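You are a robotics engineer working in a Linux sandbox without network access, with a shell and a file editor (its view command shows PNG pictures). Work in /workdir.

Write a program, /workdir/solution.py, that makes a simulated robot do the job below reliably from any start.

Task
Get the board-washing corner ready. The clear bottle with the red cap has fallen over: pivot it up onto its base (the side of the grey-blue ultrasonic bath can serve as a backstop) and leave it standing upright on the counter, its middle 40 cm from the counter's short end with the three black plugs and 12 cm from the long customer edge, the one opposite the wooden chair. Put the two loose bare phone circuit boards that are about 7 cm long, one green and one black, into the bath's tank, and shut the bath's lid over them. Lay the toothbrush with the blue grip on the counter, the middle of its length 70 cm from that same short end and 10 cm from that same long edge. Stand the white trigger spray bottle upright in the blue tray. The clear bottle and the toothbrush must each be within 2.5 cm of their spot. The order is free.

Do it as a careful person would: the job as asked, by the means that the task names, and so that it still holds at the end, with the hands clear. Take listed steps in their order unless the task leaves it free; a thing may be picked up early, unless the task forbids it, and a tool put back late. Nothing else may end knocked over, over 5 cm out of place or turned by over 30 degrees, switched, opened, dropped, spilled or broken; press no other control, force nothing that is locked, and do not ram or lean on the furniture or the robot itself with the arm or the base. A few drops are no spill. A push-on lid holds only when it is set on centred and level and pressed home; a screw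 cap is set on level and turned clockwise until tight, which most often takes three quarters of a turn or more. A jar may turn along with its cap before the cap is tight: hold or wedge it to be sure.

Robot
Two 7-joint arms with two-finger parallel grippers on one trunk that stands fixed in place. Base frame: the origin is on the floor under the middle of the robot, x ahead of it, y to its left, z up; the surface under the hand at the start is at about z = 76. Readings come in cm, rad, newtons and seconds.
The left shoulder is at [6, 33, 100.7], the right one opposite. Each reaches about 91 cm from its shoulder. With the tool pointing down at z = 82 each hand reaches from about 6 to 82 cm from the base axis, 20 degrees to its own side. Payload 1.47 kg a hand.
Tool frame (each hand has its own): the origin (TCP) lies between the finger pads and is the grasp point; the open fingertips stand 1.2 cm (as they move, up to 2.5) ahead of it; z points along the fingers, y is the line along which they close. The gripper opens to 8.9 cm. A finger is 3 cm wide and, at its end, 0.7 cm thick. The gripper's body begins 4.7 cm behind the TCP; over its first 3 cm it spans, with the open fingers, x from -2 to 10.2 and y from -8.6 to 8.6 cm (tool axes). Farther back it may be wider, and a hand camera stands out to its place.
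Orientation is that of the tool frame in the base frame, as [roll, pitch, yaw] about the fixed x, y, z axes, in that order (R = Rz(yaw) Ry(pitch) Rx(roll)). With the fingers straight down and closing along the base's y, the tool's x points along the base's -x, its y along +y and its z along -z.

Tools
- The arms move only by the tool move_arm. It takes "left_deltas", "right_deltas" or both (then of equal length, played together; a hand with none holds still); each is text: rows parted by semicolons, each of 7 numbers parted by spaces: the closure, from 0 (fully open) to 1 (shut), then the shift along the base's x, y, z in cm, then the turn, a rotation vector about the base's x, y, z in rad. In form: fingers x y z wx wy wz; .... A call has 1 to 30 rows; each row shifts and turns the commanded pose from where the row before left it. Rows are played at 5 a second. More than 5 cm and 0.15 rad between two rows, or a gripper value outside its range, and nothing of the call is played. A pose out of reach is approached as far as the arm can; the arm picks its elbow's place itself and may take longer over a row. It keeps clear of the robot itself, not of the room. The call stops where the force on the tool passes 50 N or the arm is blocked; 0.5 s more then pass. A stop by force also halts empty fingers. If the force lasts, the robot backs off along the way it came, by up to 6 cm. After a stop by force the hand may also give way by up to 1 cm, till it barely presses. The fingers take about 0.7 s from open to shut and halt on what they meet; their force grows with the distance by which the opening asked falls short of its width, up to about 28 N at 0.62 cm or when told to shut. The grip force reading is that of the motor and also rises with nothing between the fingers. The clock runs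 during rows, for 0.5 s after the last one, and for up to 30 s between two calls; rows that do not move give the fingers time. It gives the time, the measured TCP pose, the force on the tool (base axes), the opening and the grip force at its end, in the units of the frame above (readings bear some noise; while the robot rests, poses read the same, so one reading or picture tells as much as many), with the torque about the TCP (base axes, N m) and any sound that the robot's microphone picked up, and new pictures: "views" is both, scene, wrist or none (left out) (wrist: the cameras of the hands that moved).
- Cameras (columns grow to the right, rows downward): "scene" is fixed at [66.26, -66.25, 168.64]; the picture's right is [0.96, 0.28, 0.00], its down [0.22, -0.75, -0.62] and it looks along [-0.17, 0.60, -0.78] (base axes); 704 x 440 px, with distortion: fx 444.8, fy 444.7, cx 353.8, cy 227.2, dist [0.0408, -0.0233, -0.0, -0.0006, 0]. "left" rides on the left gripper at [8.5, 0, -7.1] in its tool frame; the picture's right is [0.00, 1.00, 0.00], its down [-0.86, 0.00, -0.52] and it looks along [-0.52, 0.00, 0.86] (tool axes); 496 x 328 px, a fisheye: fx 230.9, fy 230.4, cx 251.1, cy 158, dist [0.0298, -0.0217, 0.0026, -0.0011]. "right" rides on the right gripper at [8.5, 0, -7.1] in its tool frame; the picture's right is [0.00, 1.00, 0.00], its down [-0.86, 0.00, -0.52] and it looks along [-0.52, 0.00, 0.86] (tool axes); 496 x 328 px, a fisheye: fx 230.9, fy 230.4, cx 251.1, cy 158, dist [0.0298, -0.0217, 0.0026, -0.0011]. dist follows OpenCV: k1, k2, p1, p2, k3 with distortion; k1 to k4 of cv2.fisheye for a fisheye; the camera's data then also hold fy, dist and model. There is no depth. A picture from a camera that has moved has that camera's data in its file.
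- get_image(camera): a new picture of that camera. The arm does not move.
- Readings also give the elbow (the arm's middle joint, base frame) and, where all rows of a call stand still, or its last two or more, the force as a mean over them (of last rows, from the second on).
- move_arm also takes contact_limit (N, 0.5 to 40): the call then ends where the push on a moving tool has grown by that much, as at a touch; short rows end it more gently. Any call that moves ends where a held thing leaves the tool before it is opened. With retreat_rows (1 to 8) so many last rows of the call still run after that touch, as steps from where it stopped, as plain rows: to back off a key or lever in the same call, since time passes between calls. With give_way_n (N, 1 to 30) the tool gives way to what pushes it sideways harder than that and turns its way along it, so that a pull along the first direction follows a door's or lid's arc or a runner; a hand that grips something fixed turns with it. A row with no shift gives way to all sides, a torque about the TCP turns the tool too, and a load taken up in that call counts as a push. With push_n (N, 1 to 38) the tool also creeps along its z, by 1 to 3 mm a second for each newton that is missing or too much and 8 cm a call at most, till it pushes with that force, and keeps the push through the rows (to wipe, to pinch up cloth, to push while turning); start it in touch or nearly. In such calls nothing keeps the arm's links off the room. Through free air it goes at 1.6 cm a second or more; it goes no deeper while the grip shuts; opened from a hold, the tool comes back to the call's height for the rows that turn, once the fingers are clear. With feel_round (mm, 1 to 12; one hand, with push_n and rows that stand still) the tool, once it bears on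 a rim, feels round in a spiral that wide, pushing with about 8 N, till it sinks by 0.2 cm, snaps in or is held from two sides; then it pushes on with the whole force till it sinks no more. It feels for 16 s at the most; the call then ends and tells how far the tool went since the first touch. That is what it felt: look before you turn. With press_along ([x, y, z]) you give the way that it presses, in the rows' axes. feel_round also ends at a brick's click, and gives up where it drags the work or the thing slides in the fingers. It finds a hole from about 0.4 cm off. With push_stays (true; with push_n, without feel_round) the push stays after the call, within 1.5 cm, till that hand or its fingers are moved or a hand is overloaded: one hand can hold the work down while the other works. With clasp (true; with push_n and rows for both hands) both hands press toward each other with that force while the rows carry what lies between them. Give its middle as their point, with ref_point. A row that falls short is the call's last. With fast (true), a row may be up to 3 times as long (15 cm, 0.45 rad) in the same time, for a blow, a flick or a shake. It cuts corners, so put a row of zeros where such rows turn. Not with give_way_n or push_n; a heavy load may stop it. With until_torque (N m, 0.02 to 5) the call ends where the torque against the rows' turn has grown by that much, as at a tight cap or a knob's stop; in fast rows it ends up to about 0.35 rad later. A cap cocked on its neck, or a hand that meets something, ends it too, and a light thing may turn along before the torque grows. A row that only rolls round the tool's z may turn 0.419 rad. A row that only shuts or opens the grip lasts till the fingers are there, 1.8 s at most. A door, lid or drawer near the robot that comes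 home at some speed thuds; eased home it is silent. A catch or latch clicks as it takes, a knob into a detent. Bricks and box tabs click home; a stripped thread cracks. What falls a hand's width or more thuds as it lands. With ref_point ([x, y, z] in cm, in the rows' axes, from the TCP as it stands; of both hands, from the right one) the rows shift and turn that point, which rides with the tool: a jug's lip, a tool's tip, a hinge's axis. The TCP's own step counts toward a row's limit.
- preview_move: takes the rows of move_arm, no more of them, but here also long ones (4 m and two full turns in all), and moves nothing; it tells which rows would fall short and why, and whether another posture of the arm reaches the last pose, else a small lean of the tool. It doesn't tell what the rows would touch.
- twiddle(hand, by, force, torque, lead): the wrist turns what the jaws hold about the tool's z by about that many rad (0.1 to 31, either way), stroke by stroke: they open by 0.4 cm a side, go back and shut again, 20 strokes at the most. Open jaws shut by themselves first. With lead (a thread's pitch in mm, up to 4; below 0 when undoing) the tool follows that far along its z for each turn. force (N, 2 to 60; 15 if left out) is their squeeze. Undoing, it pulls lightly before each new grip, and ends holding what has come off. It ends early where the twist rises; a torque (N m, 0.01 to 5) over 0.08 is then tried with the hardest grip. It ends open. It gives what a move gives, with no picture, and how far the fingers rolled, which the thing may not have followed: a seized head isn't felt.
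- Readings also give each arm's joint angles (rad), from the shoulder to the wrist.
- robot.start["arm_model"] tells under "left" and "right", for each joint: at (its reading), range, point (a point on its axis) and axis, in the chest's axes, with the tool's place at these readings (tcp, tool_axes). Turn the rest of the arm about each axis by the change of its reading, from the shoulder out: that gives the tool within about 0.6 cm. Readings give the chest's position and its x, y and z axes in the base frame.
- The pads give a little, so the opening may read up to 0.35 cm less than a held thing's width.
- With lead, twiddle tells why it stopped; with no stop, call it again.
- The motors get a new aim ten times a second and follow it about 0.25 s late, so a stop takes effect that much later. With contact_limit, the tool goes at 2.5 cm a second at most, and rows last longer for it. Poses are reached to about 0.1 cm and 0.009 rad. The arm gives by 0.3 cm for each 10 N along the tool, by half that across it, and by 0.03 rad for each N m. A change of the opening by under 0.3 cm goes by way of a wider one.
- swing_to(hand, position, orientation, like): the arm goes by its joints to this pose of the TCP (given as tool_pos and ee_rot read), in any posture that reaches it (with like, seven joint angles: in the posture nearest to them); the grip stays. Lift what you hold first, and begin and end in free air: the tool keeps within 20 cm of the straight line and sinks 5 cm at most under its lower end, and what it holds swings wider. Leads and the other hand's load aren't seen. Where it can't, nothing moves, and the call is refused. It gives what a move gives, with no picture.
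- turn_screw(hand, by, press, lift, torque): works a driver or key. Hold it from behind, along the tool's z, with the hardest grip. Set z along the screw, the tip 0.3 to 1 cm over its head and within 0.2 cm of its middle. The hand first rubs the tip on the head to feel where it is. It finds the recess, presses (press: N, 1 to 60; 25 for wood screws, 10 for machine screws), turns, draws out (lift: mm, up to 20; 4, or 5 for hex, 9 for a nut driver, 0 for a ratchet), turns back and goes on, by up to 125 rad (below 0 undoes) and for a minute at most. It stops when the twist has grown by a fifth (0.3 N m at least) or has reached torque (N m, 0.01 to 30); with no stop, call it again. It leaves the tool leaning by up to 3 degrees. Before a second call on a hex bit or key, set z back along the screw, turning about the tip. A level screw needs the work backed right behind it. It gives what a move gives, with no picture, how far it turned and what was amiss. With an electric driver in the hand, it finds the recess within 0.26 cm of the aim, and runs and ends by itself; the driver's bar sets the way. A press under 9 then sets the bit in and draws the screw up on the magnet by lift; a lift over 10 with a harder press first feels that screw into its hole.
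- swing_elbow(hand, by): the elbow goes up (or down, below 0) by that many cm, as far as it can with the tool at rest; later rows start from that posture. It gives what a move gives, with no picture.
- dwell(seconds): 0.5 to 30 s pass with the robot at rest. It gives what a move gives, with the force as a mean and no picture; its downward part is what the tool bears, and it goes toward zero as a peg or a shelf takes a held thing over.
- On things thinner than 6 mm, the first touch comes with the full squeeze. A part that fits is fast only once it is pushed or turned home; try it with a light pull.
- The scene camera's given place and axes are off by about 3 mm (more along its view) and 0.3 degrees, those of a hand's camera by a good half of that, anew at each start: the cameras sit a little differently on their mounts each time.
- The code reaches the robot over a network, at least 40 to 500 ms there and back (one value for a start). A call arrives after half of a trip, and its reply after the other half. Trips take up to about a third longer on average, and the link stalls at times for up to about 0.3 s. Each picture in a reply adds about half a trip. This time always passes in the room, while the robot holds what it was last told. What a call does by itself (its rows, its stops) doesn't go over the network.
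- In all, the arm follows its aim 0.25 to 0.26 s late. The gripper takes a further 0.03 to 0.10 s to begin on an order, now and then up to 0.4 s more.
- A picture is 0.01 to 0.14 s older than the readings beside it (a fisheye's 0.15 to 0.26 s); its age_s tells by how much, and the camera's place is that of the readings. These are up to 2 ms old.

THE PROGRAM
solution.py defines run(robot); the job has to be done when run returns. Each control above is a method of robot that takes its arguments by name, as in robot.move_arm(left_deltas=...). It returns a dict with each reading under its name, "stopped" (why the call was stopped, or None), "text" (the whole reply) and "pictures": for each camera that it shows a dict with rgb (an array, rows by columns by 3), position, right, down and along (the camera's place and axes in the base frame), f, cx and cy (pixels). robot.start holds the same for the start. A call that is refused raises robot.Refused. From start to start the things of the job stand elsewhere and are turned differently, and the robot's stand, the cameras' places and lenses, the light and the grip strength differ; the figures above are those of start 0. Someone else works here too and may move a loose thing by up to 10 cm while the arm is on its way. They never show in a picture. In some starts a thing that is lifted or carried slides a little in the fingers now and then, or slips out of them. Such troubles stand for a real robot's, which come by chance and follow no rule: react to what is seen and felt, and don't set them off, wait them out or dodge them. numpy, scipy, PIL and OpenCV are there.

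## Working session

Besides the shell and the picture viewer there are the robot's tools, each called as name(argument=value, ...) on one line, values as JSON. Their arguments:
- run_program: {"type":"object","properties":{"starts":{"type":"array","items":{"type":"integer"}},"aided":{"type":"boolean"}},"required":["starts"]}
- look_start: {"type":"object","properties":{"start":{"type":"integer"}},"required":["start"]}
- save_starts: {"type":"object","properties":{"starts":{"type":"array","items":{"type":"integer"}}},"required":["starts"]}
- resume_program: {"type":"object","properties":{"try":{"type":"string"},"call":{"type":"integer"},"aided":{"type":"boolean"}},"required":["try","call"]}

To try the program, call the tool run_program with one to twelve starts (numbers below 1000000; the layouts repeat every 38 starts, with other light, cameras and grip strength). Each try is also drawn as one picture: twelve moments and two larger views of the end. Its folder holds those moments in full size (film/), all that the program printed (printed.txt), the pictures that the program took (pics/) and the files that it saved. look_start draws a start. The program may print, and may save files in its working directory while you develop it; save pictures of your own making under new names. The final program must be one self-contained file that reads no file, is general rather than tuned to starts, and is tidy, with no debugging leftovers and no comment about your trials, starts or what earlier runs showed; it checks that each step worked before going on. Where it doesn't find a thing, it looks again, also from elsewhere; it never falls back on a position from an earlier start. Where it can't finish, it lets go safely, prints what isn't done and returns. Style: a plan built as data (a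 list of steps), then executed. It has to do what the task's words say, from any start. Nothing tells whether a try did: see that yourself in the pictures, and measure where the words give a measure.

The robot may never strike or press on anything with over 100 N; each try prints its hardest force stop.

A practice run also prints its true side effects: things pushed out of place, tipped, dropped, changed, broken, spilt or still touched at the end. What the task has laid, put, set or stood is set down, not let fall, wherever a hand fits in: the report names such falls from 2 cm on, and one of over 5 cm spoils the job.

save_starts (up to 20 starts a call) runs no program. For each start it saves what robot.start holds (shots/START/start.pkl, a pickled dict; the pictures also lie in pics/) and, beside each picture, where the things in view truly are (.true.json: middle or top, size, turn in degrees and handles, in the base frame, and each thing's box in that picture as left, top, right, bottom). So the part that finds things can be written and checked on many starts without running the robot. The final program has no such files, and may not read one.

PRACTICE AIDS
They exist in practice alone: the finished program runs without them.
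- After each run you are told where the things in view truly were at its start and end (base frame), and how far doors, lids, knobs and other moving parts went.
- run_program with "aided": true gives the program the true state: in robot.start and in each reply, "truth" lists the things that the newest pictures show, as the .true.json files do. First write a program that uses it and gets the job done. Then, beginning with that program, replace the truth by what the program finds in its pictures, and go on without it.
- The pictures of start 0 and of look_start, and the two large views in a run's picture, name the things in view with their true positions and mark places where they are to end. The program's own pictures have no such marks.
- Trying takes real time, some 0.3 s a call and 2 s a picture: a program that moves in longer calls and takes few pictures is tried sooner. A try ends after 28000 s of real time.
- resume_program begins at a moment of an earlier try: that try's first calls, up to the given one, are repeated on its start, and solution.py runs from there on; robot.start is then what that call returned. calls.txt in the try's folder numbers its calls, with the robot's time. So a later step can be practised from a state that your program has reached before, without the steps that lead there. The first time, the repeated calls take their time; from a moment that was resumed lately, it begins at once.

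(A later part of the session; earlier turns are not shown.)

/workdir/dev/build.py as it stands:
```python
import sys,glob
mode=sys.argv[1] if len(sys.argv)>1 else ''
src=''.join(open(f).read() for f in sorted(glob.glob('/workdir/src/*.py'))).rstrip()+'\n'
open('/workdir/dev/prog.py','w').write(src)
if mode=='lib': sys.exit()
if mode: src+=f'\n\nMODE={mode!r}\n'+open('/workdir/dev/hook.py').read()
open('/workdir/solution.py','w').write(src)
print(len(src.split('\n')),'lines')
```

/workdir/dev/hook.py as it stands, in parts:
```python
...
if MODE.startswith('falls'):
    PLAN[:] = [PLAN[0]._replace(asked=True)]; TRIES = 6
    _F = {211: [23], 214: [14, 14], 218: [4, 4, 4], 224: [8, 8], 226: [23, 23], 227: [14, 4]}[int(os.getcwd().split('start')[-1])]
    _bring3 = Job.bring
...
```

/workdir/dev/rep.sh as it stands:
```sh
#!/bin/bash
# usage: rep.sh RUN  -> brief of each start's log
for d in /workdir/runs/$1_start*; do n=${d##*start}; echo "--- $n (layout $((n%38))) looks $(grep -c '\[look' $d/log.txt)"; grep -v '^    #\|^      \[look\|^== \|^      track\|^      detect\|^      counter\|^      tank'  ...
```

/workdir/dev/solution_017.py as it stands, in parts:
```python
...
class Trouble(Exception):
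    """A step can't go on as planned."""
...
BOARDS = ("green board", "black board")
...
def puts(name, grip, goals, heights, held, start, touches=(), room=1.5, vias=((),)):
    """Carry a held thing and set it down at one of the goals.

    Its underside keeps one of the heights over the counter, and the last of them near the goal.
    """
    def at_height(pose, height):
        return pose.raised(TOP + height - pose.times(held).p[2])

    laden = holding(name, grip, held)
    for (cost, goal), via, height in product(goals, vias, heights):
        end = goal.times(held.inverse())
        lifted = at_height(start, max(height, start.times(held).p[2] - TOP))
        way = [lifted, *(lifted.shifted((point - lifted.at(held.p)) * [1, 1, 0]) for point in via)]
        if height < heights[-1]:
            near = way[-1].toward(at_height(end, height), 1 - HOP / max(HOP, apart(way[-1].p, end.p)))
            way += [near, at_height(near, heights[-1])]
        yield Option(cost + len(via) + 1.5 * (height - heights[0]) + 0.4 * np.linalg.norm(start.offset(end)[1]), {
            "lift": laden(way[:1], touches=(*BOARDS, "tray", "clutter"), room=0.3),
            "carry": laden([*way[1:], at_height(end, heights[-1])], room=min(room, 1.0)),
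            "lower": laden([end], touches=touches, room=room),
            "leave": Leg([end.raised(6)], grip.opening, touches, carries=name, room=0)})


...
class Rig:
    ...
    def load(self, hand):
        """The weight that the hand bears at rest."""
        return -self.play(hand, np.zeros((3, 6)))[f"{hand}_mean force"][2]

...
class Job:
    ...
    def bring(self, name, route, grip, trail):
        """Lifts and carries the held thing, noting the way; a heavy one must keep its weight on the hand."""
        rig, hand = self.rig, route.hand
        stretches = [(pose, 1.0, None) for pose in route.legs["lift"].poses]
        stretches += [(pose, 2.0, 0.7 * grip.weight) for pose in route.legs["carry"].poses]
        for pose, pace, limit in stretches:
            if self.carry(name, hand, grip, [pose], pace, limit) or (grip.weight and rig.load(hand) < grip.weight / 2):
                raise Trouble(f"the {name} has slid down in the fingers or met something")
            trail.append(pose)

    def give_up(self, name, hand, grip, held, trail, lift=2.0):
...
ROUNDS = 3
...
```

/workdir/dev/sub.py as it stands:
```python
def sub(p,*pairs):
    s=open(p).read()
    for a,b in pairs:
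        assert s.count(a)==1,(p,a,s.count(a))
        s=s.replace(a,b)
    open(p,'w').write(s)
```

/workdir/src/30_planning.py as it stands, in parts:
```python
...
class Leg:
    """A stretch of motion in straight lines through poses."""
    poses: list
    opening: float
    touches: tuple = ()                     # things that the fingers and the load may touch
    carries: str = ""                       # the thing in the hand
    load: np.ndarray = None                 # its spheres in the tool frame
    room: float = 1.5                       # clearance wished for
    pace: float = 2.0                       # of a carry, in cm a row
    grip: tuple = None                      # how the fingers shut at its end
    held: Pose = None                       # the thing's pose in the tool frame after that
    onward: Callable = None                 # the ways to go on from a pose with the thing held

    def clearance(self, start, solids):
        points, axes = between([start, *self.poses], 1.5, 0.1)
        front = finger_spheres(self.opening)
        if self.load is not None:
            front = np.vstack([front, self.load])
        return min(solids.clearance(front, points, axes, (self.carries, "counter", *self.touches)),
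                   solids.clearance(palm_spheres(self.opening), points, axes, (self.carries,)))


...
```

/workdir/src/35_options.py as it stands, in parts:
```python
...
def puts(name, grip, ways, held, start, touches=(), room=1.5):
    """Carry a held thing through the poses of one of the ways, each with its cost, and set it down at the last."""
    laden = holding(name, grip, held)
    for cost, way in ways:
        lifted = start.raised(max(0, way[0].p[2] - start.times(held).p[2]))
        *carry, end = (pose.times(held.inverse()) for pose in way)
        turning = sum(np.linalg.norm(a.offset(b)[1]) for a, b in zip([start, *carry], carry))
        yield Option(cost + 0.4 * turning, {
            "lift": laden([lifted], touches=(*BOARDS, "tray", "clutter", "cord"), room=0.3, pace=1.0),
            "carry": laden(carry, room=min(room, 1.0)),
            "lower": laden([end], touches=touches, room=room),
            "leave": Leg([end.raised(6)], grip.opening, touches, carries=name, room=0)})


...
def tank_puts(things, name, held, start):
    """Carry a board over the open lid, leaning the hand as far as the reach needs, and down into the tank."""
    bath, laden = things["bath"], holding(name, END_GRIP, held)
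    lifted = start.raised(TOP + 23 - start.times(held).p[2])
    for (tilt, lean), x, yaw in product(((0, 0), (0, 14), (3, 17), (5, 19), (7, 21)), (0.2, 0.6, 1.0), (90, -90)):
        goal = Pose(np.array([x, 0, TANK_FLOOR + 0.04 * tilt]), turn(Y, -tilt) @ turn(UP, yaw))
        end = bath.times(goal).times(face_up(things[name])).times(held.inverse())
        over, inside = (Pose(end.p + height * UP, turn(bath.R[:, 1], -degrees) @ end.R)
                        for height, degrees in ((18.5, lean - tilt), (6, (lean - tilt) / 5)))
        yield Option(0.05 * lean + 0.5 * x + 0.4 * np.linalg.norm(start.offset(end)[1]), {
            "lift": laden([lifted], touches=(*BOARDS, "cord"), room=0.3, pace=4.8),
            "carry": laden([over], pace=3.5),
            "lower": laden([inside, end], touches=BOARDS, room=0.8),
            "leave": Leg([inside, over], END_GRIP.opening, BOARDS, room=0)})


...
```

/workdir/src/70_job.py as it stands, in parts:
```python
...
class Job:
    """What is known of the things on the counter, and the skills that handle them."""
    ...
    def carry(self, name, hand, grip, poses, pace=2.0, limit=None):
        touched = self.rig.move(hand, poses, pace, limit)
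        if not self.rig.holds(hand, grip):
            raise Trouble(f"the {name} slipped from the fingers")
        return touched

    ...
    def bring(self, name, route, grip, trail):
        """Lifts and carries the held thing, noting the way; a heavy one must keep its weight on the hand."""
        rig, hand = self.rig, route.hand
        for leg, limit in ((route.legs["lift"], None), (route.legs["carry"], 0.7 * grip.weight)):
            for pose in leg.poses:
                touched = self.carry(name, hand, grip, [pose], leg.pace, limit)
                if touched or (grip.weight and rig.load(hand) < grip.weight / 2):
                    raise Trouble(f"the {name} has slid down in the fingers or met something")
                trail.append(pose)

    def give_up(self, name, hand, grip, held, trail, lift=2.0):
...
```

run_program(starts=[115,164,230,247,250,254], aided=true)

```text
start 115: the program ran to its end; ended at 265 s after 97 calls; force stops 0; side effects: none; picture: runs/038_start115/film.png
truly, at the start (base frame, cm): bath fluid bottle middle [57.8, 14.9, 79.2], turned 90.0 degrees; customer side top [52.5, -33.0, 76.0], turned 90.0 degrees; corroded green phone board middle [44.3, 25.6, 76.1], turned 96.0 degrees; ultrasonic tank top [73.5, 15.0, 81.3], turned 90.0 degrees; corroded black phone board middle [53.5, 34.1, 76.1], turned 156.0 degrees; bath lid middle [67.2, 15.0, 91.7], turned to 100.0 degrees (shut 0.0, open 100.0); board brush middle [77.5, -20.0, 76.8], turned 82.0 degrees; alcohol spray middle [53.8, -67.0, 89.5], turned -140.0 degrees; blue parts tray top [62.0, -17.0, 76.3], turned 90.0 degrees; lid middle [48.6, 14.9, 79.1], turned 90.0 degrees; blue parts tray middle [62.0, -17.0, 76.8], turned 90.0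 degrees; ultrasonic bath plug middle [72.0, 40.9, 87.5], turned 0.0 degrees; ultrasonic bath middle [73.5, 12.3, 80.9], turned 90.0 degrees
truly, at the end (base frame, cm): bath fluid bottle middle [55.4, 22.9, 85.9], turned -156.0 degrees; customer side top [52.5, -33.0, 76.0], turned 90.0 degrees; corroded green phone board middle [74.5, 15.1, 81.5], turned 91.0 degrees; ultrasonic tank top [73.5, 15.0, 81.3], turned 90.0 degrees; corroded black phone board middle [74.4, 15.2, 81.8], turned -88.0 degrees; bath lid middle [67.2, 15.0, 91.7], turned to 100.0 degrees (shut 0.0, open 100.0); board brush middle [77.5, -20.0, 76.8], turned 82.0 degrees; alcohol spray middle [53.8, -67.0, 89.5], turned -140.0 degrees; blue parts tray top [62.0, -17.0, 76.3], turned 90.0 degrees; lid middle [55.4, 22.9, 95.0], turned -156.0 degrees; alcohol spray trigger middle [56.6, -64.7, 98.5], turned to -0.0 degrees (shut 0.0, open 20.0); ultrasonic bath plug middle [72.0, 40.9, 87.5], turned 0.0 degrees; ultrasonic bath middle [73.5, 12.3, 80.9], turned 90.0 degrees; ultrasonic bath cord middle [72.4, 33.7, 78.0]; bath start key middle [76.1, 4.3, 83.1], slid to -0.0 (shut 0.0, open 0.2)
truly, parts that move: bath lid turns from 0 (shut) to 100 (open) degrees: 100 at the start, 100 to 100 on the way, 100 at the end; alcohol spray trigger turns from 0 (shut) to 20 (open) degrees: -0 at the start, -0 to -0 on the way, -0 at the end; bath start key slides from 0 (shut) to 2 (open) mm: -0 at the start, -0 to -0 on the way, -0 at the end; warmer key slides from 0 (shut) to 2 (open) mm: -0 at the start, -0 to -0 on the way, -0 at the end
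All steps are done.

start 164: the program ran to its end; ended at 352 s after 135 calls; force stops 0; side effects: none; picture: runs/038_start164/film.png
truly, at the start (base frame, cm): bath fluid bottle middle [57.8, 24.9, 79.2], turned 90.0 degrees; customer side top [52.5, -23.0, 76.0], turned 90.0 degrees; corroded green phone board middle [42.5, 39.9, 76.1], turned 109.0 degrees; ultrasonic tank top [73.5, 25.0, 81.3], turned 90.0 degrees; corroded black phone board middle [62.5, 32.0, 76.1], turned -115.0 degrees; bath lid middle [67.2, 25.0, 91.7], turned to 100.0 degrees (shut 0.0, open 100.0); board brush middle [77.5, -10.0, 76.8], turned 82.0 degrees; alcohol spray middle [58.7, -50.5, 89.5], turned 90.0 degrees; blue parts tray top [62.0, -7.0, 76.3], turned 90.0 degrees; lid middle [48.6, 24.9, 79.1], turned 90.0 degrees; blue parts tray middle [62.0, -7.0, 76.8], turned 90.0 degrees; ultrasonic bath middle [73.5, 22.2, 80.9], turned 90.0 degrees; bath start key middle [76.1, 14.3, 83.1], slid to -0.0 (shut 0.0, open 0.2)
truly, at the end (base frame, cm): bath fluid bottle middle [53.9, 17.1, 85.9], turned 4.0 degrees; customer side top [52.5, -23.0, 76.0], turned 90.0 degrees; corroded green phone board middle [74.0, 24.9, 81.5], turned 92.0 degrees; ultrasonic tank top [73.5, 25.0, 81.3], turned 90.0 degrees; corroded black phone board middle [74.5, 23.2, 81.8], turned 86.0 degrees; bath lid middle [67.2, 25.0, 91.7], turned to 100.0 degrees (shut 0.0, open 100.0); board brush middle [77.5, -10.0, 76.8], turned 82.0 degrees; alcohol spray middle [58.7, -50.5, 89.5], turned 90.0 degrees; blue parts tray top [62.0, -7.0, 76.3], turned 90.0 degrees; lid middle [53.9, 17.1, 95.0], turned 4.0 degrees; bath start key middle [76.1, 14.3, 83.1], slid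 to -0.0 (shut 0.0, open 0.2); ultrasonic bath middle [73.5, 22.2, 80.9], turned 90.0 degrees; battery charger cord middle [82.7, 34.9, 77.2]; ultrasonic bath plug middle [72.0, 50.9, 87.5], turned 0.0 degrees; battery charger plug middle [82.5, 50.9, 87.5], turned 0.0 degrees; ultrasonic bath cord middle [72.4, 43.7, 78.0]
truly, parts that move: bath lid turns from 0 (shut) to 100 (open) degrees: 100 at the start, 100 to 100 on the way, 100 at the end; bath start key slides from 0 (shut) to 2 (open) mm: -0 at the start, -0 to -0 on the way, -0 at the end; alcohol spray trigger turns from 0 (shut) to 20 (open) degrees: -0 at the start, -0 to -0 on the way, -0 at the end; warmer key slides from 0 (shut) to 2 (open) mm: -0 at the start, -0 to -0 on the way, -0 at the end
All steps are done.

start 230: the program ran to its end; ended at 574 s after 257 calls; force stops 0; side effects: wet board was dropped, not set down; picture: runs/038_start230/film.png
truly, at the start (base frame, cm): bath fluid bottle middle [52.8, 14.9, 79.2], turned 90.0 degrees; customer side top [47.5, -33.0, 76.0], turned 90.0 degrees; corroded green phone board middle [44.9, 31.6, 76.1], turned -76.0 degrees; corroded black phone board middle [52.7, 26.3, 76.1], turned -141.0 degrees; bath lid middle [62.2, 15.0, 91.7], turned to 100.0 degrees (shut 0.0, open 100.0); board brush middle [72.5, -20.0, 76.8], turned 82.0 degrees; alcohol spray middle [46.6, -42.6, 89.5], turned -132.0 degrees; blue parts tray top [56.1, -13.3, 76.3], turned 108.0 degrees; alcohol spray trigger middle [49.0, -39.9, 98.5], turned to -0.0 degrees (shut 0.0, open 20.0); lid middle [43.6, 14.9, 79.1], turned 90.0 degrees; blue parts tray middle [56.1, -13.3, 76.8], turned 108.0 degrees
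truly, at the end (base frame, cm): bath fluid bottle middle [45.4, 6.8, 85.9], turned 5.0 degrees; customer side top [47.5, -33.0, 76.0], turned 90.0 degrees; corroded green phone board middle [68.5, 16.0, 83.6], turned 99.0 degrees; ultrasonic tank top [68.5, 15.0, 81.3], turned 90.0 degrees; corroded black phone board middle [80.2, 15.9, 76.4], turned -44.0 degrees; bath lid middle [62.2, 15.0, 91.7], turned to 100.0 degrees (shut 0.0, open 100.0); board brush middle [72.5, -20.0, 76.8], turned 82.0 degrees; alcohol spray middle [46.6, -42.6, 89.5], turned -132.0 degrees; blue parts tray top [56.1, -13.3, 76.3], turned 108.0 degrees; bath start key middle [71.1, 4.3, 83.1], slid to -0.0 (shut 0.0, open 0.2); ultrasonic bath middle [68.5, 12.3, 80.9], turned 90.0 degrees; lid middle [45.4, 6.8, 95.0], turned 5.0 degrees; battery charger cord middle [77.7, 24.9, 77.2]; ultrasonic bath plug middle [67.0, 40.9, 87.5], turned 0.0 degrees; battery charger plug middle [77.5, 40.9, 87.5], turned 0.0 degrees; ultrasonic bath cord middle [67.4, 33.7, 78.0]
truly, parts that move: bath lid turns from 0 (shut) to 100 (open) degrees: 100 at the start, 100 to 100 on the way, 100 at the end; alcohol spray trigger turns from 0 (shut) to 20 (open) degrees: -0 at the start, -0 to -0 on the way, -0 at the end; bath start key slides from 0 (shut) to 2 (open) mm: -0 at the start, -0 to -0 on the way, -0 at the end; warmer key slides from 0 (shut) to 2 (open) mm: -0 at the start, -0 to -0 on the way, -0 at the end
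Not done: put the green board into the tank

start 247: the program ran to its end; ended at 606 s after 232 calls; force stops 0; side effects: wet board on the floor; picture: runs/038_start247/film.png
truly, at the start (base frame, cm): bath fluid bottle middle [57.8, 19.9, 79.2], turned 90.0 degrees; customer side top [52.5, -28.0, 76.0], turned 90.0 degrees; corroded green phone board middle [53.9, 33.1, 76.1], turned 160.0 degrees; ultrasonic tank top [73.5, 20.0, 81.3], turned 90.0 degrees; corroded black phone board middle [43.0, 28.6, 76.1], turned -144.0 degrees; bath lid middle [67.2, 20.0, 91.7], turned to 100.0 degrees (shut 0.0, open 100.0); board brush middle [77.5, -15.0, 76.8], turned 82.0 degrees; alcohol spray middle [44.1, -39.0, 89.5], turned -61.0 degrees; blue parts tray top [60.0, -24.8, 76.3], turned -87.0 degrees; alcohol spray trigger middle [42.3, -35.8, 98.5], turned to -0.0 degrees (shut 0.0, open 20.0); lid middle [48.6, 19.9, 79.1], turned 90.0 degrees; blue parts tray middle [60.0, -24.8, 76.8], turned -87.0 degrees
truly, at the end (base frame, cm): bath fluid bottle middle [50.2, 11.9, 85.9], turned 5.0 degrees; customer side top [52.5, -28.0, 76.0], turned 90.0 degrees; ultrasonic tank top [73.5, 20.0, 81.3], turned 90.0 degrees; corroded black phone board middle [74.3, 20.4, 81.5], turned -89.0 degrees; bath lid middle [67.2, 20.0, 91.7], turned to 99.9 degrees (shut 0.0, open 100.0); board brush middle [77.5, -15.0, 76.8], turned 82.0 degrees; alcohol spray middle [44.1, -39.0, 89.5], turned -61.0 degrees; blue parts tray top [60.0, -24.8, 76.3], turned -87.0 degrees; bath start key middle [76.1, 9.3, 83.1], slid to -0.0 (shut 0.0, open 0.2); ultrasonic bath middle [73.5, 17.2, 80.9], turned 90.0 degrees; lid middle [50.2, 11.9,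 95.0], turned 5.0 degrees; battery charger cord middle [82.7, 29.9, 77.2]; ultrasonic bath plug middle [72.0, 45.9, 87.5], turned 0.0 degrees; screen warmer middle [93.8, 24.5, 79.3], turned 90.0 degrees; battery charger plug middle [82.5, 45.9, 87.5], turned 0.0 degrees; warmer key middle [96.3, 15.2, 81.6], slid to -0.0 (shut 0.0, open 0.2)
truly, parts that move: bath lid turns from 0 (shut) to 100 (open) degrees: 100 at the start, 99.9 to 100 on the way, 99.9 at the end; alcohol spray trigger turns from 0 (shut) to 20 (open) degrees: -0 at the start, -0 to -0 on the way, -0 at the end; bath start key slides from 0 (shut) to 2 (open) mm: -0 at the start, -0 to -0 on the way, -0 at the end; warmer key slides from 0 (shut) to 2 (open) mm: -0 at the start, -0 to -0 on the way, -0 at the end
Not done: put the green board into the tank

start 250: the program ran to its end; ended at 278 s after 107 calls; force stops 0; side effects: none; picture: runs/038_start250/film.png
truly, at the start (base frame, cm): bath fluid bottle middle [57.8, 14.9, 79.2], turned 90.0 degrees; customer side top [52.5, -33.0, 76.0], turned 90.0 degrees; corroded green phone board middle [53.3, 27.3, 76.1], turned -39.0 degrees; ultrasonic tank top [73.5, 15.0, 81.3], turned 90.0 degrees; corroded black phone board middle [64.5, 26.8, 76.1], turned -93.0 degrees; bath lid middle [67.2, 15.0, 91.7], turned to 100.0 degrees (shut 0.0, open 100.0); board brush middle [77.5, -20.0, 76.8], turned 82.0 degrees; alcohol spray middle [63.1, -67.7, 89.5], turned 128.0 degrees; blue parts tray top [60.8, -25.3, 76.3], turned -100.0 degrees; blue parts tray middle [60.8, -25.3, 76.8], turned -100.0 degrees; lid middle [48.6, 14.9, 79.1], turned 90.0 degrees; black phone battery middle [71.0, -17.5, 76.3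], turned 86.0 degrees; blue phone battery middle [71.5, -7.5, 76.3], turned 104.0 degrees; white phone battery middle [72.5, -25.0, 76.3], turned 98.0 degrees
truly, at the end (base frame, cm): bath fluid bottle middle [50.1, 6.6, 85.9], turned -157.0 degrees; customer side top [52.5, -33.0, 76.0], turned 90.0 degrees; corroded green phone board middle [74.2, 15.1, 81.5], turned 92.0 degrees; ultrasonic tank top [73.5, 15.0, 81.3], turned 90.0 degrees; corroded black phone board middle [74.0, 14.7, 81.8], turned -88.0 degrees; bath lid middle [67.2, 15.0, 91.7], turned to 100.0 degrees (shut 0.0, open 100.0); board brush middle [77.5, -20.0, 76.8], turned 82.0 degrees; alcohol spray middle [63.1, -67.7, 89.5], turned 128.0 degrees; blue parts tray top [60.8, -25.3, 76.3], turned -100.0 degrees; bath start key middle [76.1, 4.3, 83.1], slid to -0.0 (shut 0.0, open 0.2); ultrasonic bath middle [73.5, 12.3, 80.9], turned 90.0 degrees; lid middle [50.1, 6.6, 95.0], turned -157.0 degrees; battery charger cord middle [82.7, 24.9, 77.2]; ultrasonic bath plug middle [72.0, 40.9, 87.5], turned 0.0 degrees; screen warmer middle [93.8, 19.5, 79.3], turned 90.0 degrees; warmer key middle [96.3, 10.2, 81.6], slid to -0.0 (shut 0.0, open 0.2)
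truly, parts that move: bath lid turns from 0 (shut) to 100 (open) degrees: 100 at the start, 100 to 100 on the way, 100 at the end; bath start key slides from 0 (shut) to 2 (open) mm: -0 at the start, -0 to -0 on the way, -0 at the end; alcohol spray trigger turns from 0 (shut) to 20 (open) degrees: -0 at the start, -0 to -0 on the way, -0 at the end; warmer key slides from 0 (shut) to 2 (open) mm: -0 at the start, -0 to -0 on the way, -0 at the end
All steps are done.

start 254: the program ran to its end; ended at 607 s after 269 calls; force stops 0; side effects: none; picture: runs/038_start254/film.png
truly, at the start (base frame, cm): bath fluid bottle middle [47.8, 19.9, 79.2], turned 90.0 degrees; customer side top [42.5, -28.0, 76.0], turned 90.0 degrees; corroded green phone board middle [37.2, 35.1, 76.1], turned -71.0 degrees; ultrasonic tank top [63.5, 20.0, 81.3], turned 90.0 degrees; corroded black phone board middle [42.4, 24.4, 76.1], turned -79.0 degrees; bath lid middle [57.2, 20.0, 91.7], turned to 100.0 degrees (shut 0.0, open 100.0); board brush middle [67.5, -15.0, 76.8], turned 82.0 degrees; alcohol spray middle [35.1, -41.5, 89.5], turned -90.0 degrees; blue parts tray top [51.1, -12.4, 76.3], turned 99.0 degrees; alcohol spray trigger middle [35.1, -37.9, 98.5], turned to -0.0 degrees (shut 0.0, open 20.0); lid middle [38.6, 19.9, 79.1], turned 90.0 degrees; blue parts tray middle [51.1, -12.4, 76.8], turned 99.0 degrees; ultrasonic bath middle [63.5, 17.2, 80.9], turned 90.0 degrees; ultrasonic bath plug middle [62.0, 45.9, 87.5], turned 0.0 degrees; bath start key middle [66.1, 9.3, 83.1], slid to -0.0 (shut 0.0, open 0.2); black phone battery middle [61.0, -12.5, 76.3], turned 86.0 degrees
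truly, at the end (base frame, cm): bath fluid bottle middle [40.3, 7.8, 85.9], turned 29.0 degrees; customer side top [42.5, -28.0, 76.0], turned 90.0 degrees; corroded green phone board middle [61.2, 22.9, 85.9], turned -109.0 degrees; ultrasonic tank top [63.5, 20.0, 81.3], turned 90.0 degrees; corroded black phone board middle [62.8, 19.9, 81.5], turned -122.0 degrees; bath lid middle [57.2, 20.0, 91.7], turned to 100.0 degrees (shut 0.0, open 100.0); board brush middle [67.5, -15.0, 76.8], turned 82.0 degrees; alcohol spray middle [35.1, -41.5, 89.5], turned -90.0 degrees; blue parts tray top [51.1, -12.4, 76.3], turned 99.0 degrees; bath start key middle [66.1, 9.3, 83.1], slid to -0.0 (shut 0.0, open 0.2); ultrasonic bath middle [63.5, 17.2, 80.9], turned 90.0 degrees; lid middle [40.3, 7.8, 95.0], turned 29.0 degrees; battery charger cord middle [72.7, 29.9, 77.2]; ultrasonic bath plug middle [62.0, 45.9, 87.5], turned 0.0 degrees; alcohol spray trigger middle [35.1, -37.9, 98.5], turned to -0.0 degrees (shut 0.0, open 20.0); battery charger plug middle [72.5, 45.9, 87.5], turned 0.0 degrees
truly, parts that move: bath lid turns from 0 (shut) to 100 (open) degrees: 100 at the start, 100 to 100 on the way, 100 at the end; alcohol spray trigger turns from 0 (shut) to 20 (open) degrees: -0 at the start, -0 to -0 on the way, -0 at the end; bath start key slides from 0 (shut) to 2 (open) mm: -0 at the start, -0 to -0 on the way, -0 at the end
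Not done: put the green board into the tank
```

```bash
cd /workdir; python3 dev/slips.py | grep '^038'; dev/rep.sh 038 | cut -c1-140
```

```text
038_start115 carries 3 ['black z21 d0 w7.21 thud']
038_start164 carries 2 ['black z18 d24 w7.20']
038_start230 carries 2 ['green z25 d15 w7.21 thud', 'green z25 d18 w7.32 thud']
038_start247 carries 2 ['green z25 d15 w7.20 thud']
038_start254 carries 3 ['green z24 d0 w7.20 thud', 'green z25 d30 w7.18 thud', 'black z20 d21 w7.20']
--- 115 (layout 1) looks 15
put the black board into the tank if it lies free: the left arm : the held thing left the tool
All steps are done.
--- 164 (layout 12) looks 28
put the black board into the tank if it lies free: no free way to handle the black board was found
put the black board into the tank: the left arm : the held thing left the tool
put the black board into the tank: the black board has fallen into the tank
All steps are done.
--- 230 (layout 2) looks 63
put the green board into the tank if it lies free: the left arm : the held thing left the tool
put the green board into the tank if it lies free: the green board met something before it was down
put the green board into the tank if it lies free: the green board is not to be seen
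put the black board into the tank if it lies free: the black board has fallen into the tank
put the green board into the tank: the green board is not to be seen
Not done: put the green board into the tank
--- 247 (layout 19) looks 53
put the green board into the tank if it lies free: the left arm : the held thing left the tool
put the green board into the tank if it lies free: the green board is not to be seen
put the black board into the tank if it lies free: no free way to handle the black board was found
put the green board into the tank: the green board is not to be seen
Not done: put the green board into the tank
--- 250 (layout 22) looks 18
put the black board into the tank if it lies free: no free way to handle the black board was found
All steps are done.
--- 254 (layout 26) looks 63
put the green board into the tank if it lies free: the left arm : the held thing left the tool
put the green board into the tank if it lies free: the left arm : the held thing left the tool
put the green board into the tank if it lies free: the green board is not to be seen
put the black board into the tank if it lies free: no free way to handle the black board was found
put the green board into the tank: the green board is not to be seen
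put the black board into the tank: the left arm : the held thing left the tool
put the black board into the tank: the black board has fallen into the tank
Not done: put the green board into the tank
     17       track black board kept [42.24 24.44 76.  ] 103 err [-0.16  0.04  0.  ] -178 BAD 0.0s
      2       track black board kept [42.24 24.44 76.  ] 103 err [-0.16  0.04  0.  ] -178 BAD 0.1s
      1       track black board m0.12 sh0.73 d0.58 [42.24 24.44 76.  ] 103 err [-0.16  0.04  0.  ] -178 BAD 0.6s
```

```bash
cd /workdir
python3 - <<'E'
import sys; sys.path.insert(0,'dev')
from sub import sub
sub('src/30_planning.py',("""    pace: float = 2.0                       # of a carry, in cm a row
""",""))
sub('src/35_options.py',("""touches=(*BOARDS, "tray", "clutter", "cord"), room=0.3, pace=1.0),""","""touches=(*BOARDS, "tray", "clutter", "cord"), room=0.3),"""),
(""", room=0.3, pace=4.8),
            "carry": laden([over], pace=3.5),""",""", room=0.3),
            "carry": laden([over]),"""))
sub('src/70_job.py',("""        for leg, limit in ((route.legs["lift"], None), (route.legs["carry"], 0.7 * grip.weight)):
            for pose in leg.poses:
                touched = self.carry(name, hand, grip, [pose], leg.pace, limit)
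                if touched or (grip.weight and rig.load(hand) < grip.weight / 2):
                    raise Trouble(f"the {name} has slid down in the fingers or met something")
                trail.append(pose)
""","""        stretches = [(pose, 1.0, None) for pose in route.legs["lift"].poses]
        stretches += [(pose, 2.0, 0.7 * grip.weight) for pose in route.legs["carry"].poses]
        for pose, pace, limit in stretches:
            if self.carry(name, hand, grip, [pose], pace, limit) or (grip.weight and rig.load(hand) < grip.weight / 2):
                raise Trouble(f"the {name} has slid down in the fingers or met something")
            trail.append(pose)
"""))
sub('dev/hook.py',("{211: [23], 214: [14, 14], 218: [4, 4, 4], 224: [8, 8], 226: [23, 23], 227: [14, 4]}","{211: [7, 7], 218: [10.5, 10.5, 10.5], 226: [13, 13]}"),("TRIES = 6\n","TRIES = 6; ROUNDS = 1; Job.inspect = Job.withdraw = lambda self: None\n"))
E
python3 dev/build.py falls; git -C /workdir log 2>/dev/null | head -3; grep -n "def tank_puts" -A22 dev/solution_017.py
```

```text
2009 lines
656:def tank_puts(things, name, held, start):
657-    """Carry a board over the open lid, leaning the hand as far as the reach needs, and down into the tank."""
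658-    bath, laden = things["bath"], holding(name, END_GRIP, held)
659-    lifted = start.raised(TOP + 23 - start.times(held).p[2])
660-    for (tilt, lean), x, yaw in product(((0, 0), (0, 14), (3, 17), (5, 19), (7, 21)), (0.2, 0.6, 1.0), (90, -90)):
661-        goal = Pose(np.array([x, 0, TANK_FLOOR + 0.04 * tilt]), turn(Y, -tilt) @ turn(UP, yaw))
662-        end = bath.times(goal).times(face_up(things[name])).times(held.inverse())
663-        over, inside = (Pose(end.p + height * UP, turn(bath.R[:, 1], -degrees) @ end.R)
664-                        for height, degrees in ((18.5, lean - tilt), (6, (lean - tilt) / 5)))
665-        yield Option(0.05 * lean + 0.5 * x + 0.4 * np.linalg.norm(start.offset(end)[1]), {
666-            "lift": laden([lifted], touches=BOARDS, room=0.3),
667-            "carry": laden([over]),
668-            "lower": laden([inside, end], touches=BOARDS, room=0.8),
669-            "leave": Leg([inside, over], END_GRIP.opening, BOARDS, room=0)})
670-
671-
672-def end_grasp(board, axes):
673-    return resting(level(board.p).p + 0.6 * unit(axes[:, 0] * [1, 1, 0]), axes, END_GRIP.opening)
674-
675-
676-def tank_options(things, name):
677-    """Hold a board by its ends, the one grip that fits into the tank."""
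678-    board = things[name]
```

run_program(starts=[211,218,226], aided=true)

```text
start 211: the program ran to its end; ended at 229 s after 77 calls; force stops 0; side effects: none; picture: runs/039_start211/film.png
truly, at the start (base frame, cm): bath fluid bottle middle [57.8, 19.9, 79.2], turned 90.0 degrees; customer side top [52.5, -28.0, 76.0], turned 90.0 degrees; corroded green phone board middle [62.0, 33.3, 76.1], turned 155.0 degrees; ultrasonic tank top [73.5, 20.0, 81.3], turned 90.0 degrees; corroded black phone board middle [48.9, 41.8, 76.1], turned -164.0 degrees; bath lid middle [67.2, 20.0, 91.7], turned to 100.0 degrees (shut 0.0, open 100.0); board brush middle [77.5, -15.0, 76.8], turned 82.0 degrees; alcohol spray middle [51.1, -41.3, 89.5], turned 115.0 degrees; blue parts tray top [62.0, -18.0, 76.3], turned 86.0 degrees; lid middle [48.6, 19.9, 79.1], turned 90.0 degrees; alcohol spray trigger middle [52.6, -44.7, 98.5], turned to -0.0 degrees (shut 0.0, open 20.0)
truly, at the end (base frame, cm): bath fluid bottle middle [57.8, 19.9, 79.2], turned 90.0 degrees; customer side top [52.5, -28.0, 76.0], turned 90.0 degrees; corroded green phone board middle [74.5, 20.5, 81.5], turned -87.0 degrees; ultrasonic tank top [73.5, 20.0, 81.3], turned 90.0 degrees; corroded black phone board middle [48.9, 41.8, 76.1], turned -164.0 degrees; bath lid middle [67.2, 20.0, 91.7], turned to 100.0 degrees (shut 0.0, open 100.0); board brush middle [77.5, -15.0, 76.8], turned 82.0 degrees; alcohol spray middle [51.1, -41.3, 89.5], turned 115.0 degrees; blue parts tray top [62.0, -18.0, 76.3], turned 86.0 degrees; bath start key middle [76.1, 9.3, 83.1], slid to -0.0 (shut 0.0, open 0.2); ultrasonic bath middle [73.5, 17.2, 80.9], turned 90.0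 degrees; battery charger cord middle [82.7, 29.9, 77.2]; ultrasonic bath plug middle [72.0, 45.9, 87.5], turned 0.0 degrees; battery charger plug middle [82.5, 45.9, 87.5], turned 0.0 degrees; screen warmer middle [93.8, 24.5, 79.3], turned 90.0 degrees; warmer key middle [96.3, 15.2, 81.6], slid to -0.0 (shut 0.0, open 0.2)
truly, parts that move: bath lid turns from 0 (shut) to 100 (open) degrees: 100 at the start, 100 to 100 on the way, 100 at the end; alcohol spray trigger turns from 0 (shut) to 20 (open) degrees: -0 at the start, -0 to -0 on the way, -0 at the end; bath start key slides from 0 (shut) to 2 (open) mm: -0 at the start, -0 to -0 on the way, -0 at the end; warmer key slides from 0 (shut) to 2 (open) mm: -0 at the start, -0 to -0 on the way, -0 at the end
All steps are done.

start 218: the program ran to its end; ended at 223 s after 79 calls; force stops 0; side effects: none; picture: runs/039_start218/film.png
truly, at the start (base frame, cm): bath fluid bottle middle [52.8, 19.9, 79.2], turned 90.0 degrees; customer side top [47.5, -28.0, 76.0], turned 90.0 degrees; corroded green phone board middle [55.1, 42.4, 76.1], turned -117.0 degrees; ultrasonic tank top [68.5, 20.0, 81.3], turned 90.0 degrees; corroded black phone board middle [59.7, 34.5, 76.1], turned 3.0 degrees; bath lid middle [62.2, 20.0, 91.7], turned to 100.0 degrees (shut 0.0, open 100.0); board brush middle [72.5, -15.0, 76.8], turned 82.0 degrees; alcohol spray middle [55.6, -46.7, 89.5], turned 28.0 degrees; blue parts tray top [54.9, -21.8, 76.3], turned 91.0 degrees; lid middle [43.6, 19.9, 79.1], turned 90.0 degrees; blue parts tray middle [54.9, -21.8, 76.8], turned 91.0 degrees; alcohol spray trigger middle [52.4, -48.4, 98.5], turned to -0.0 degrees (shut 0.0, open 20.0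); ultrasonic bath plug middle [67.0, 45.9, 87.5], turned 0.0 degrees
truly, at the end (base frame, cm): bath fluid bottle middle [52.8, 19.9, 79.2], turned 90.0 degrees; customer side top [47.5, -28.0, 76.0], turned 90.0 degrees; corroded green phone board middle [68.8, 20.0, 81.5], turned 91.0 degrees; ultrasonic tank top [68.5, 20.0, 81.3], turned 90.0 degrees; corroded black phone board middle [59.7, 34.5, 76.1], turned 3.0 degrees; bath lid middle [62.2, 20.0, 91.7], turned to 100.0 degrees (shut 0.0, open 100.0); board brush middle [72.5, -15.0, 76.8], turned 82.0 degrees; alcohol spray middle [55.6, -46.7, 89.5], turned 28.0 degrees; blue parts tray top [54.9, -21.8, 76.3], turned 91.0 degrees; bath start key middle [71.1, 9.3, 83.1], slid to -0.0 (shut 0.0, open 0.2); ultrasonic bath middle [68.5, 17.3, 80.9], turned 90.0 degrees; battery charger cord middle [77.7, 29.9, 77.2]; ultrasonic bath plug middle [67.0, 45.9, 87.5], turned 0.0 degrees; battery charger plug middle [77.5, 45.9, 87.5], turned 0.0 degrees; screen warmer middle [88.8, 24.5, 79.3], turned 90.0 degrees; warmer key middle [91.3, 15.2, 81.6], slid to -0.0 (shut 0.0, open 0.2)
truly, parts that move: bath lid turns from 0 (shut) to 100 (open) degrees: 100 at the start, 100 to 100 on the way, 100 at the end; alcohol spray trigger turns from 0 (shut) to 20 (open) degrees: -0 at the start, -0 to -0 on the way, -0 at the end; bath start key slides from 0 (shut) to 2 (open) mm: -0 at the start, -0 to -0 on the way, -0 at the end; warmer key slides from 0 (shut) to 2 (open) mm: -0 at the start, -0 to -0 on the way, -0 at the end
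All steps are done.

start 226: the program ran to its end; ended at 182 s after 62 calls; force stops 0; side effects: none; picture: runs/039_start226/film.png
truly, at the start (base frame, cm): bath fluid bottle middle [57.8, 24.9, 79.2], turned 90.0 degrees; customer side top [52.5, -23.0, 76.0], turned 90.0 degrees; corroded green phone board middle [52.8, 43.0, 76.1], turned -159.0 degrees; ultrasonic tank top [73.5, 25.0, 81.3], turned 90.0 degrees; corroded black phone board middle [62.8, 45.6, 76.1], turned -63.0 degrees; bath lid middle [67.2, 25.0, 91.7], turned to 100.0 degrees (shut 0.0, open 100.0); board brush middle [77.5, -10.0, 76.8], turned 82.0 degrees; alcohol spray middle [58.6, -40.4, 89.5], turned 139.0 degrees; blue parts tray top [61.2, -10.1, 76.3], turned 102.0 degrees; lid middle [48.6, 24.9, 79.1], turned 90.0 degrees; blue parts tray middle [61.2, -10.1, 76.8], turned 102.0 degrees; alcohol spray trigger middle [61.4, -42.8, 98.5], turned to -0.0 degrees (shut 0.0, open 20.0)
truly, at the end (base frame, cm): bath fluid bottle middle [57.8, 24.9, 79.2], turned 90.0 degrees; customer side top [52.5, -23.0, 76.0], turned 90.0 degrees; corroded green phone board middle [74.4, 25.4, 81.5], turned -89.0 degrees; ultrasonic tank top [73.5, 25.0, 81.3], turned 90.0 degrees; corroded black phone board middle [62.8, 45.6, 76.1], turned -63.0 degrees; bath lid middle [67.2, 25.0, 91.7], turned to 100.0 degrees (shut 0.0, open 100.0); board brush middle [77.5, -10.0, 76.8], turned 82.0 degrees; alcohol spray middle [58.6, -40.4, 89.5], turned 139.0 degrees; blue parts tray top [61.2, -10.1, 76.3], turned 102.0 degrees; bath start key middle [76.1, 14.3, 83.1], slid to -0.0 (shut 0.0, open 0.2); ultrasonic bath middle [73.5, 22.3, 80.9], turned 90.0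 degrees; battery charger cord middle [82.7, 34.9, 77.2]; ultrasonic bath plug middle [72.0, 50.9, 87.5], turned 0.0 degrees; battery charger plug middle [82.5, 50.9, 87.5], turned 0.0 degrees; screen warmer middle [93.8, 29.5, 79.3], turned 90.0 degrees; warmer key middle [96.3, 20.2, 81.6], slid to -0.0 (shut 0.0, open 0.2)
truly, parts that move: bath lid turns from 0 (shut) to 100 (open) degrees: 100 at the start, 100 to 100 on the way, 100 at the end; alcohol spray trigger turns from 0 (shut) to 20 (open) degrees: -0 at the start, -0 to -0 on the way, -0 at the end; bath start key slides from 0 (shut) to 2 (open) mm: -0 at the start, -0 to -0 on the way, -0 at the end; warmer key slides from 0 (shut) to 2 (open) mm: -0 at the start, -0 to -0 on the way, -0 at the end
All steps are done.
```

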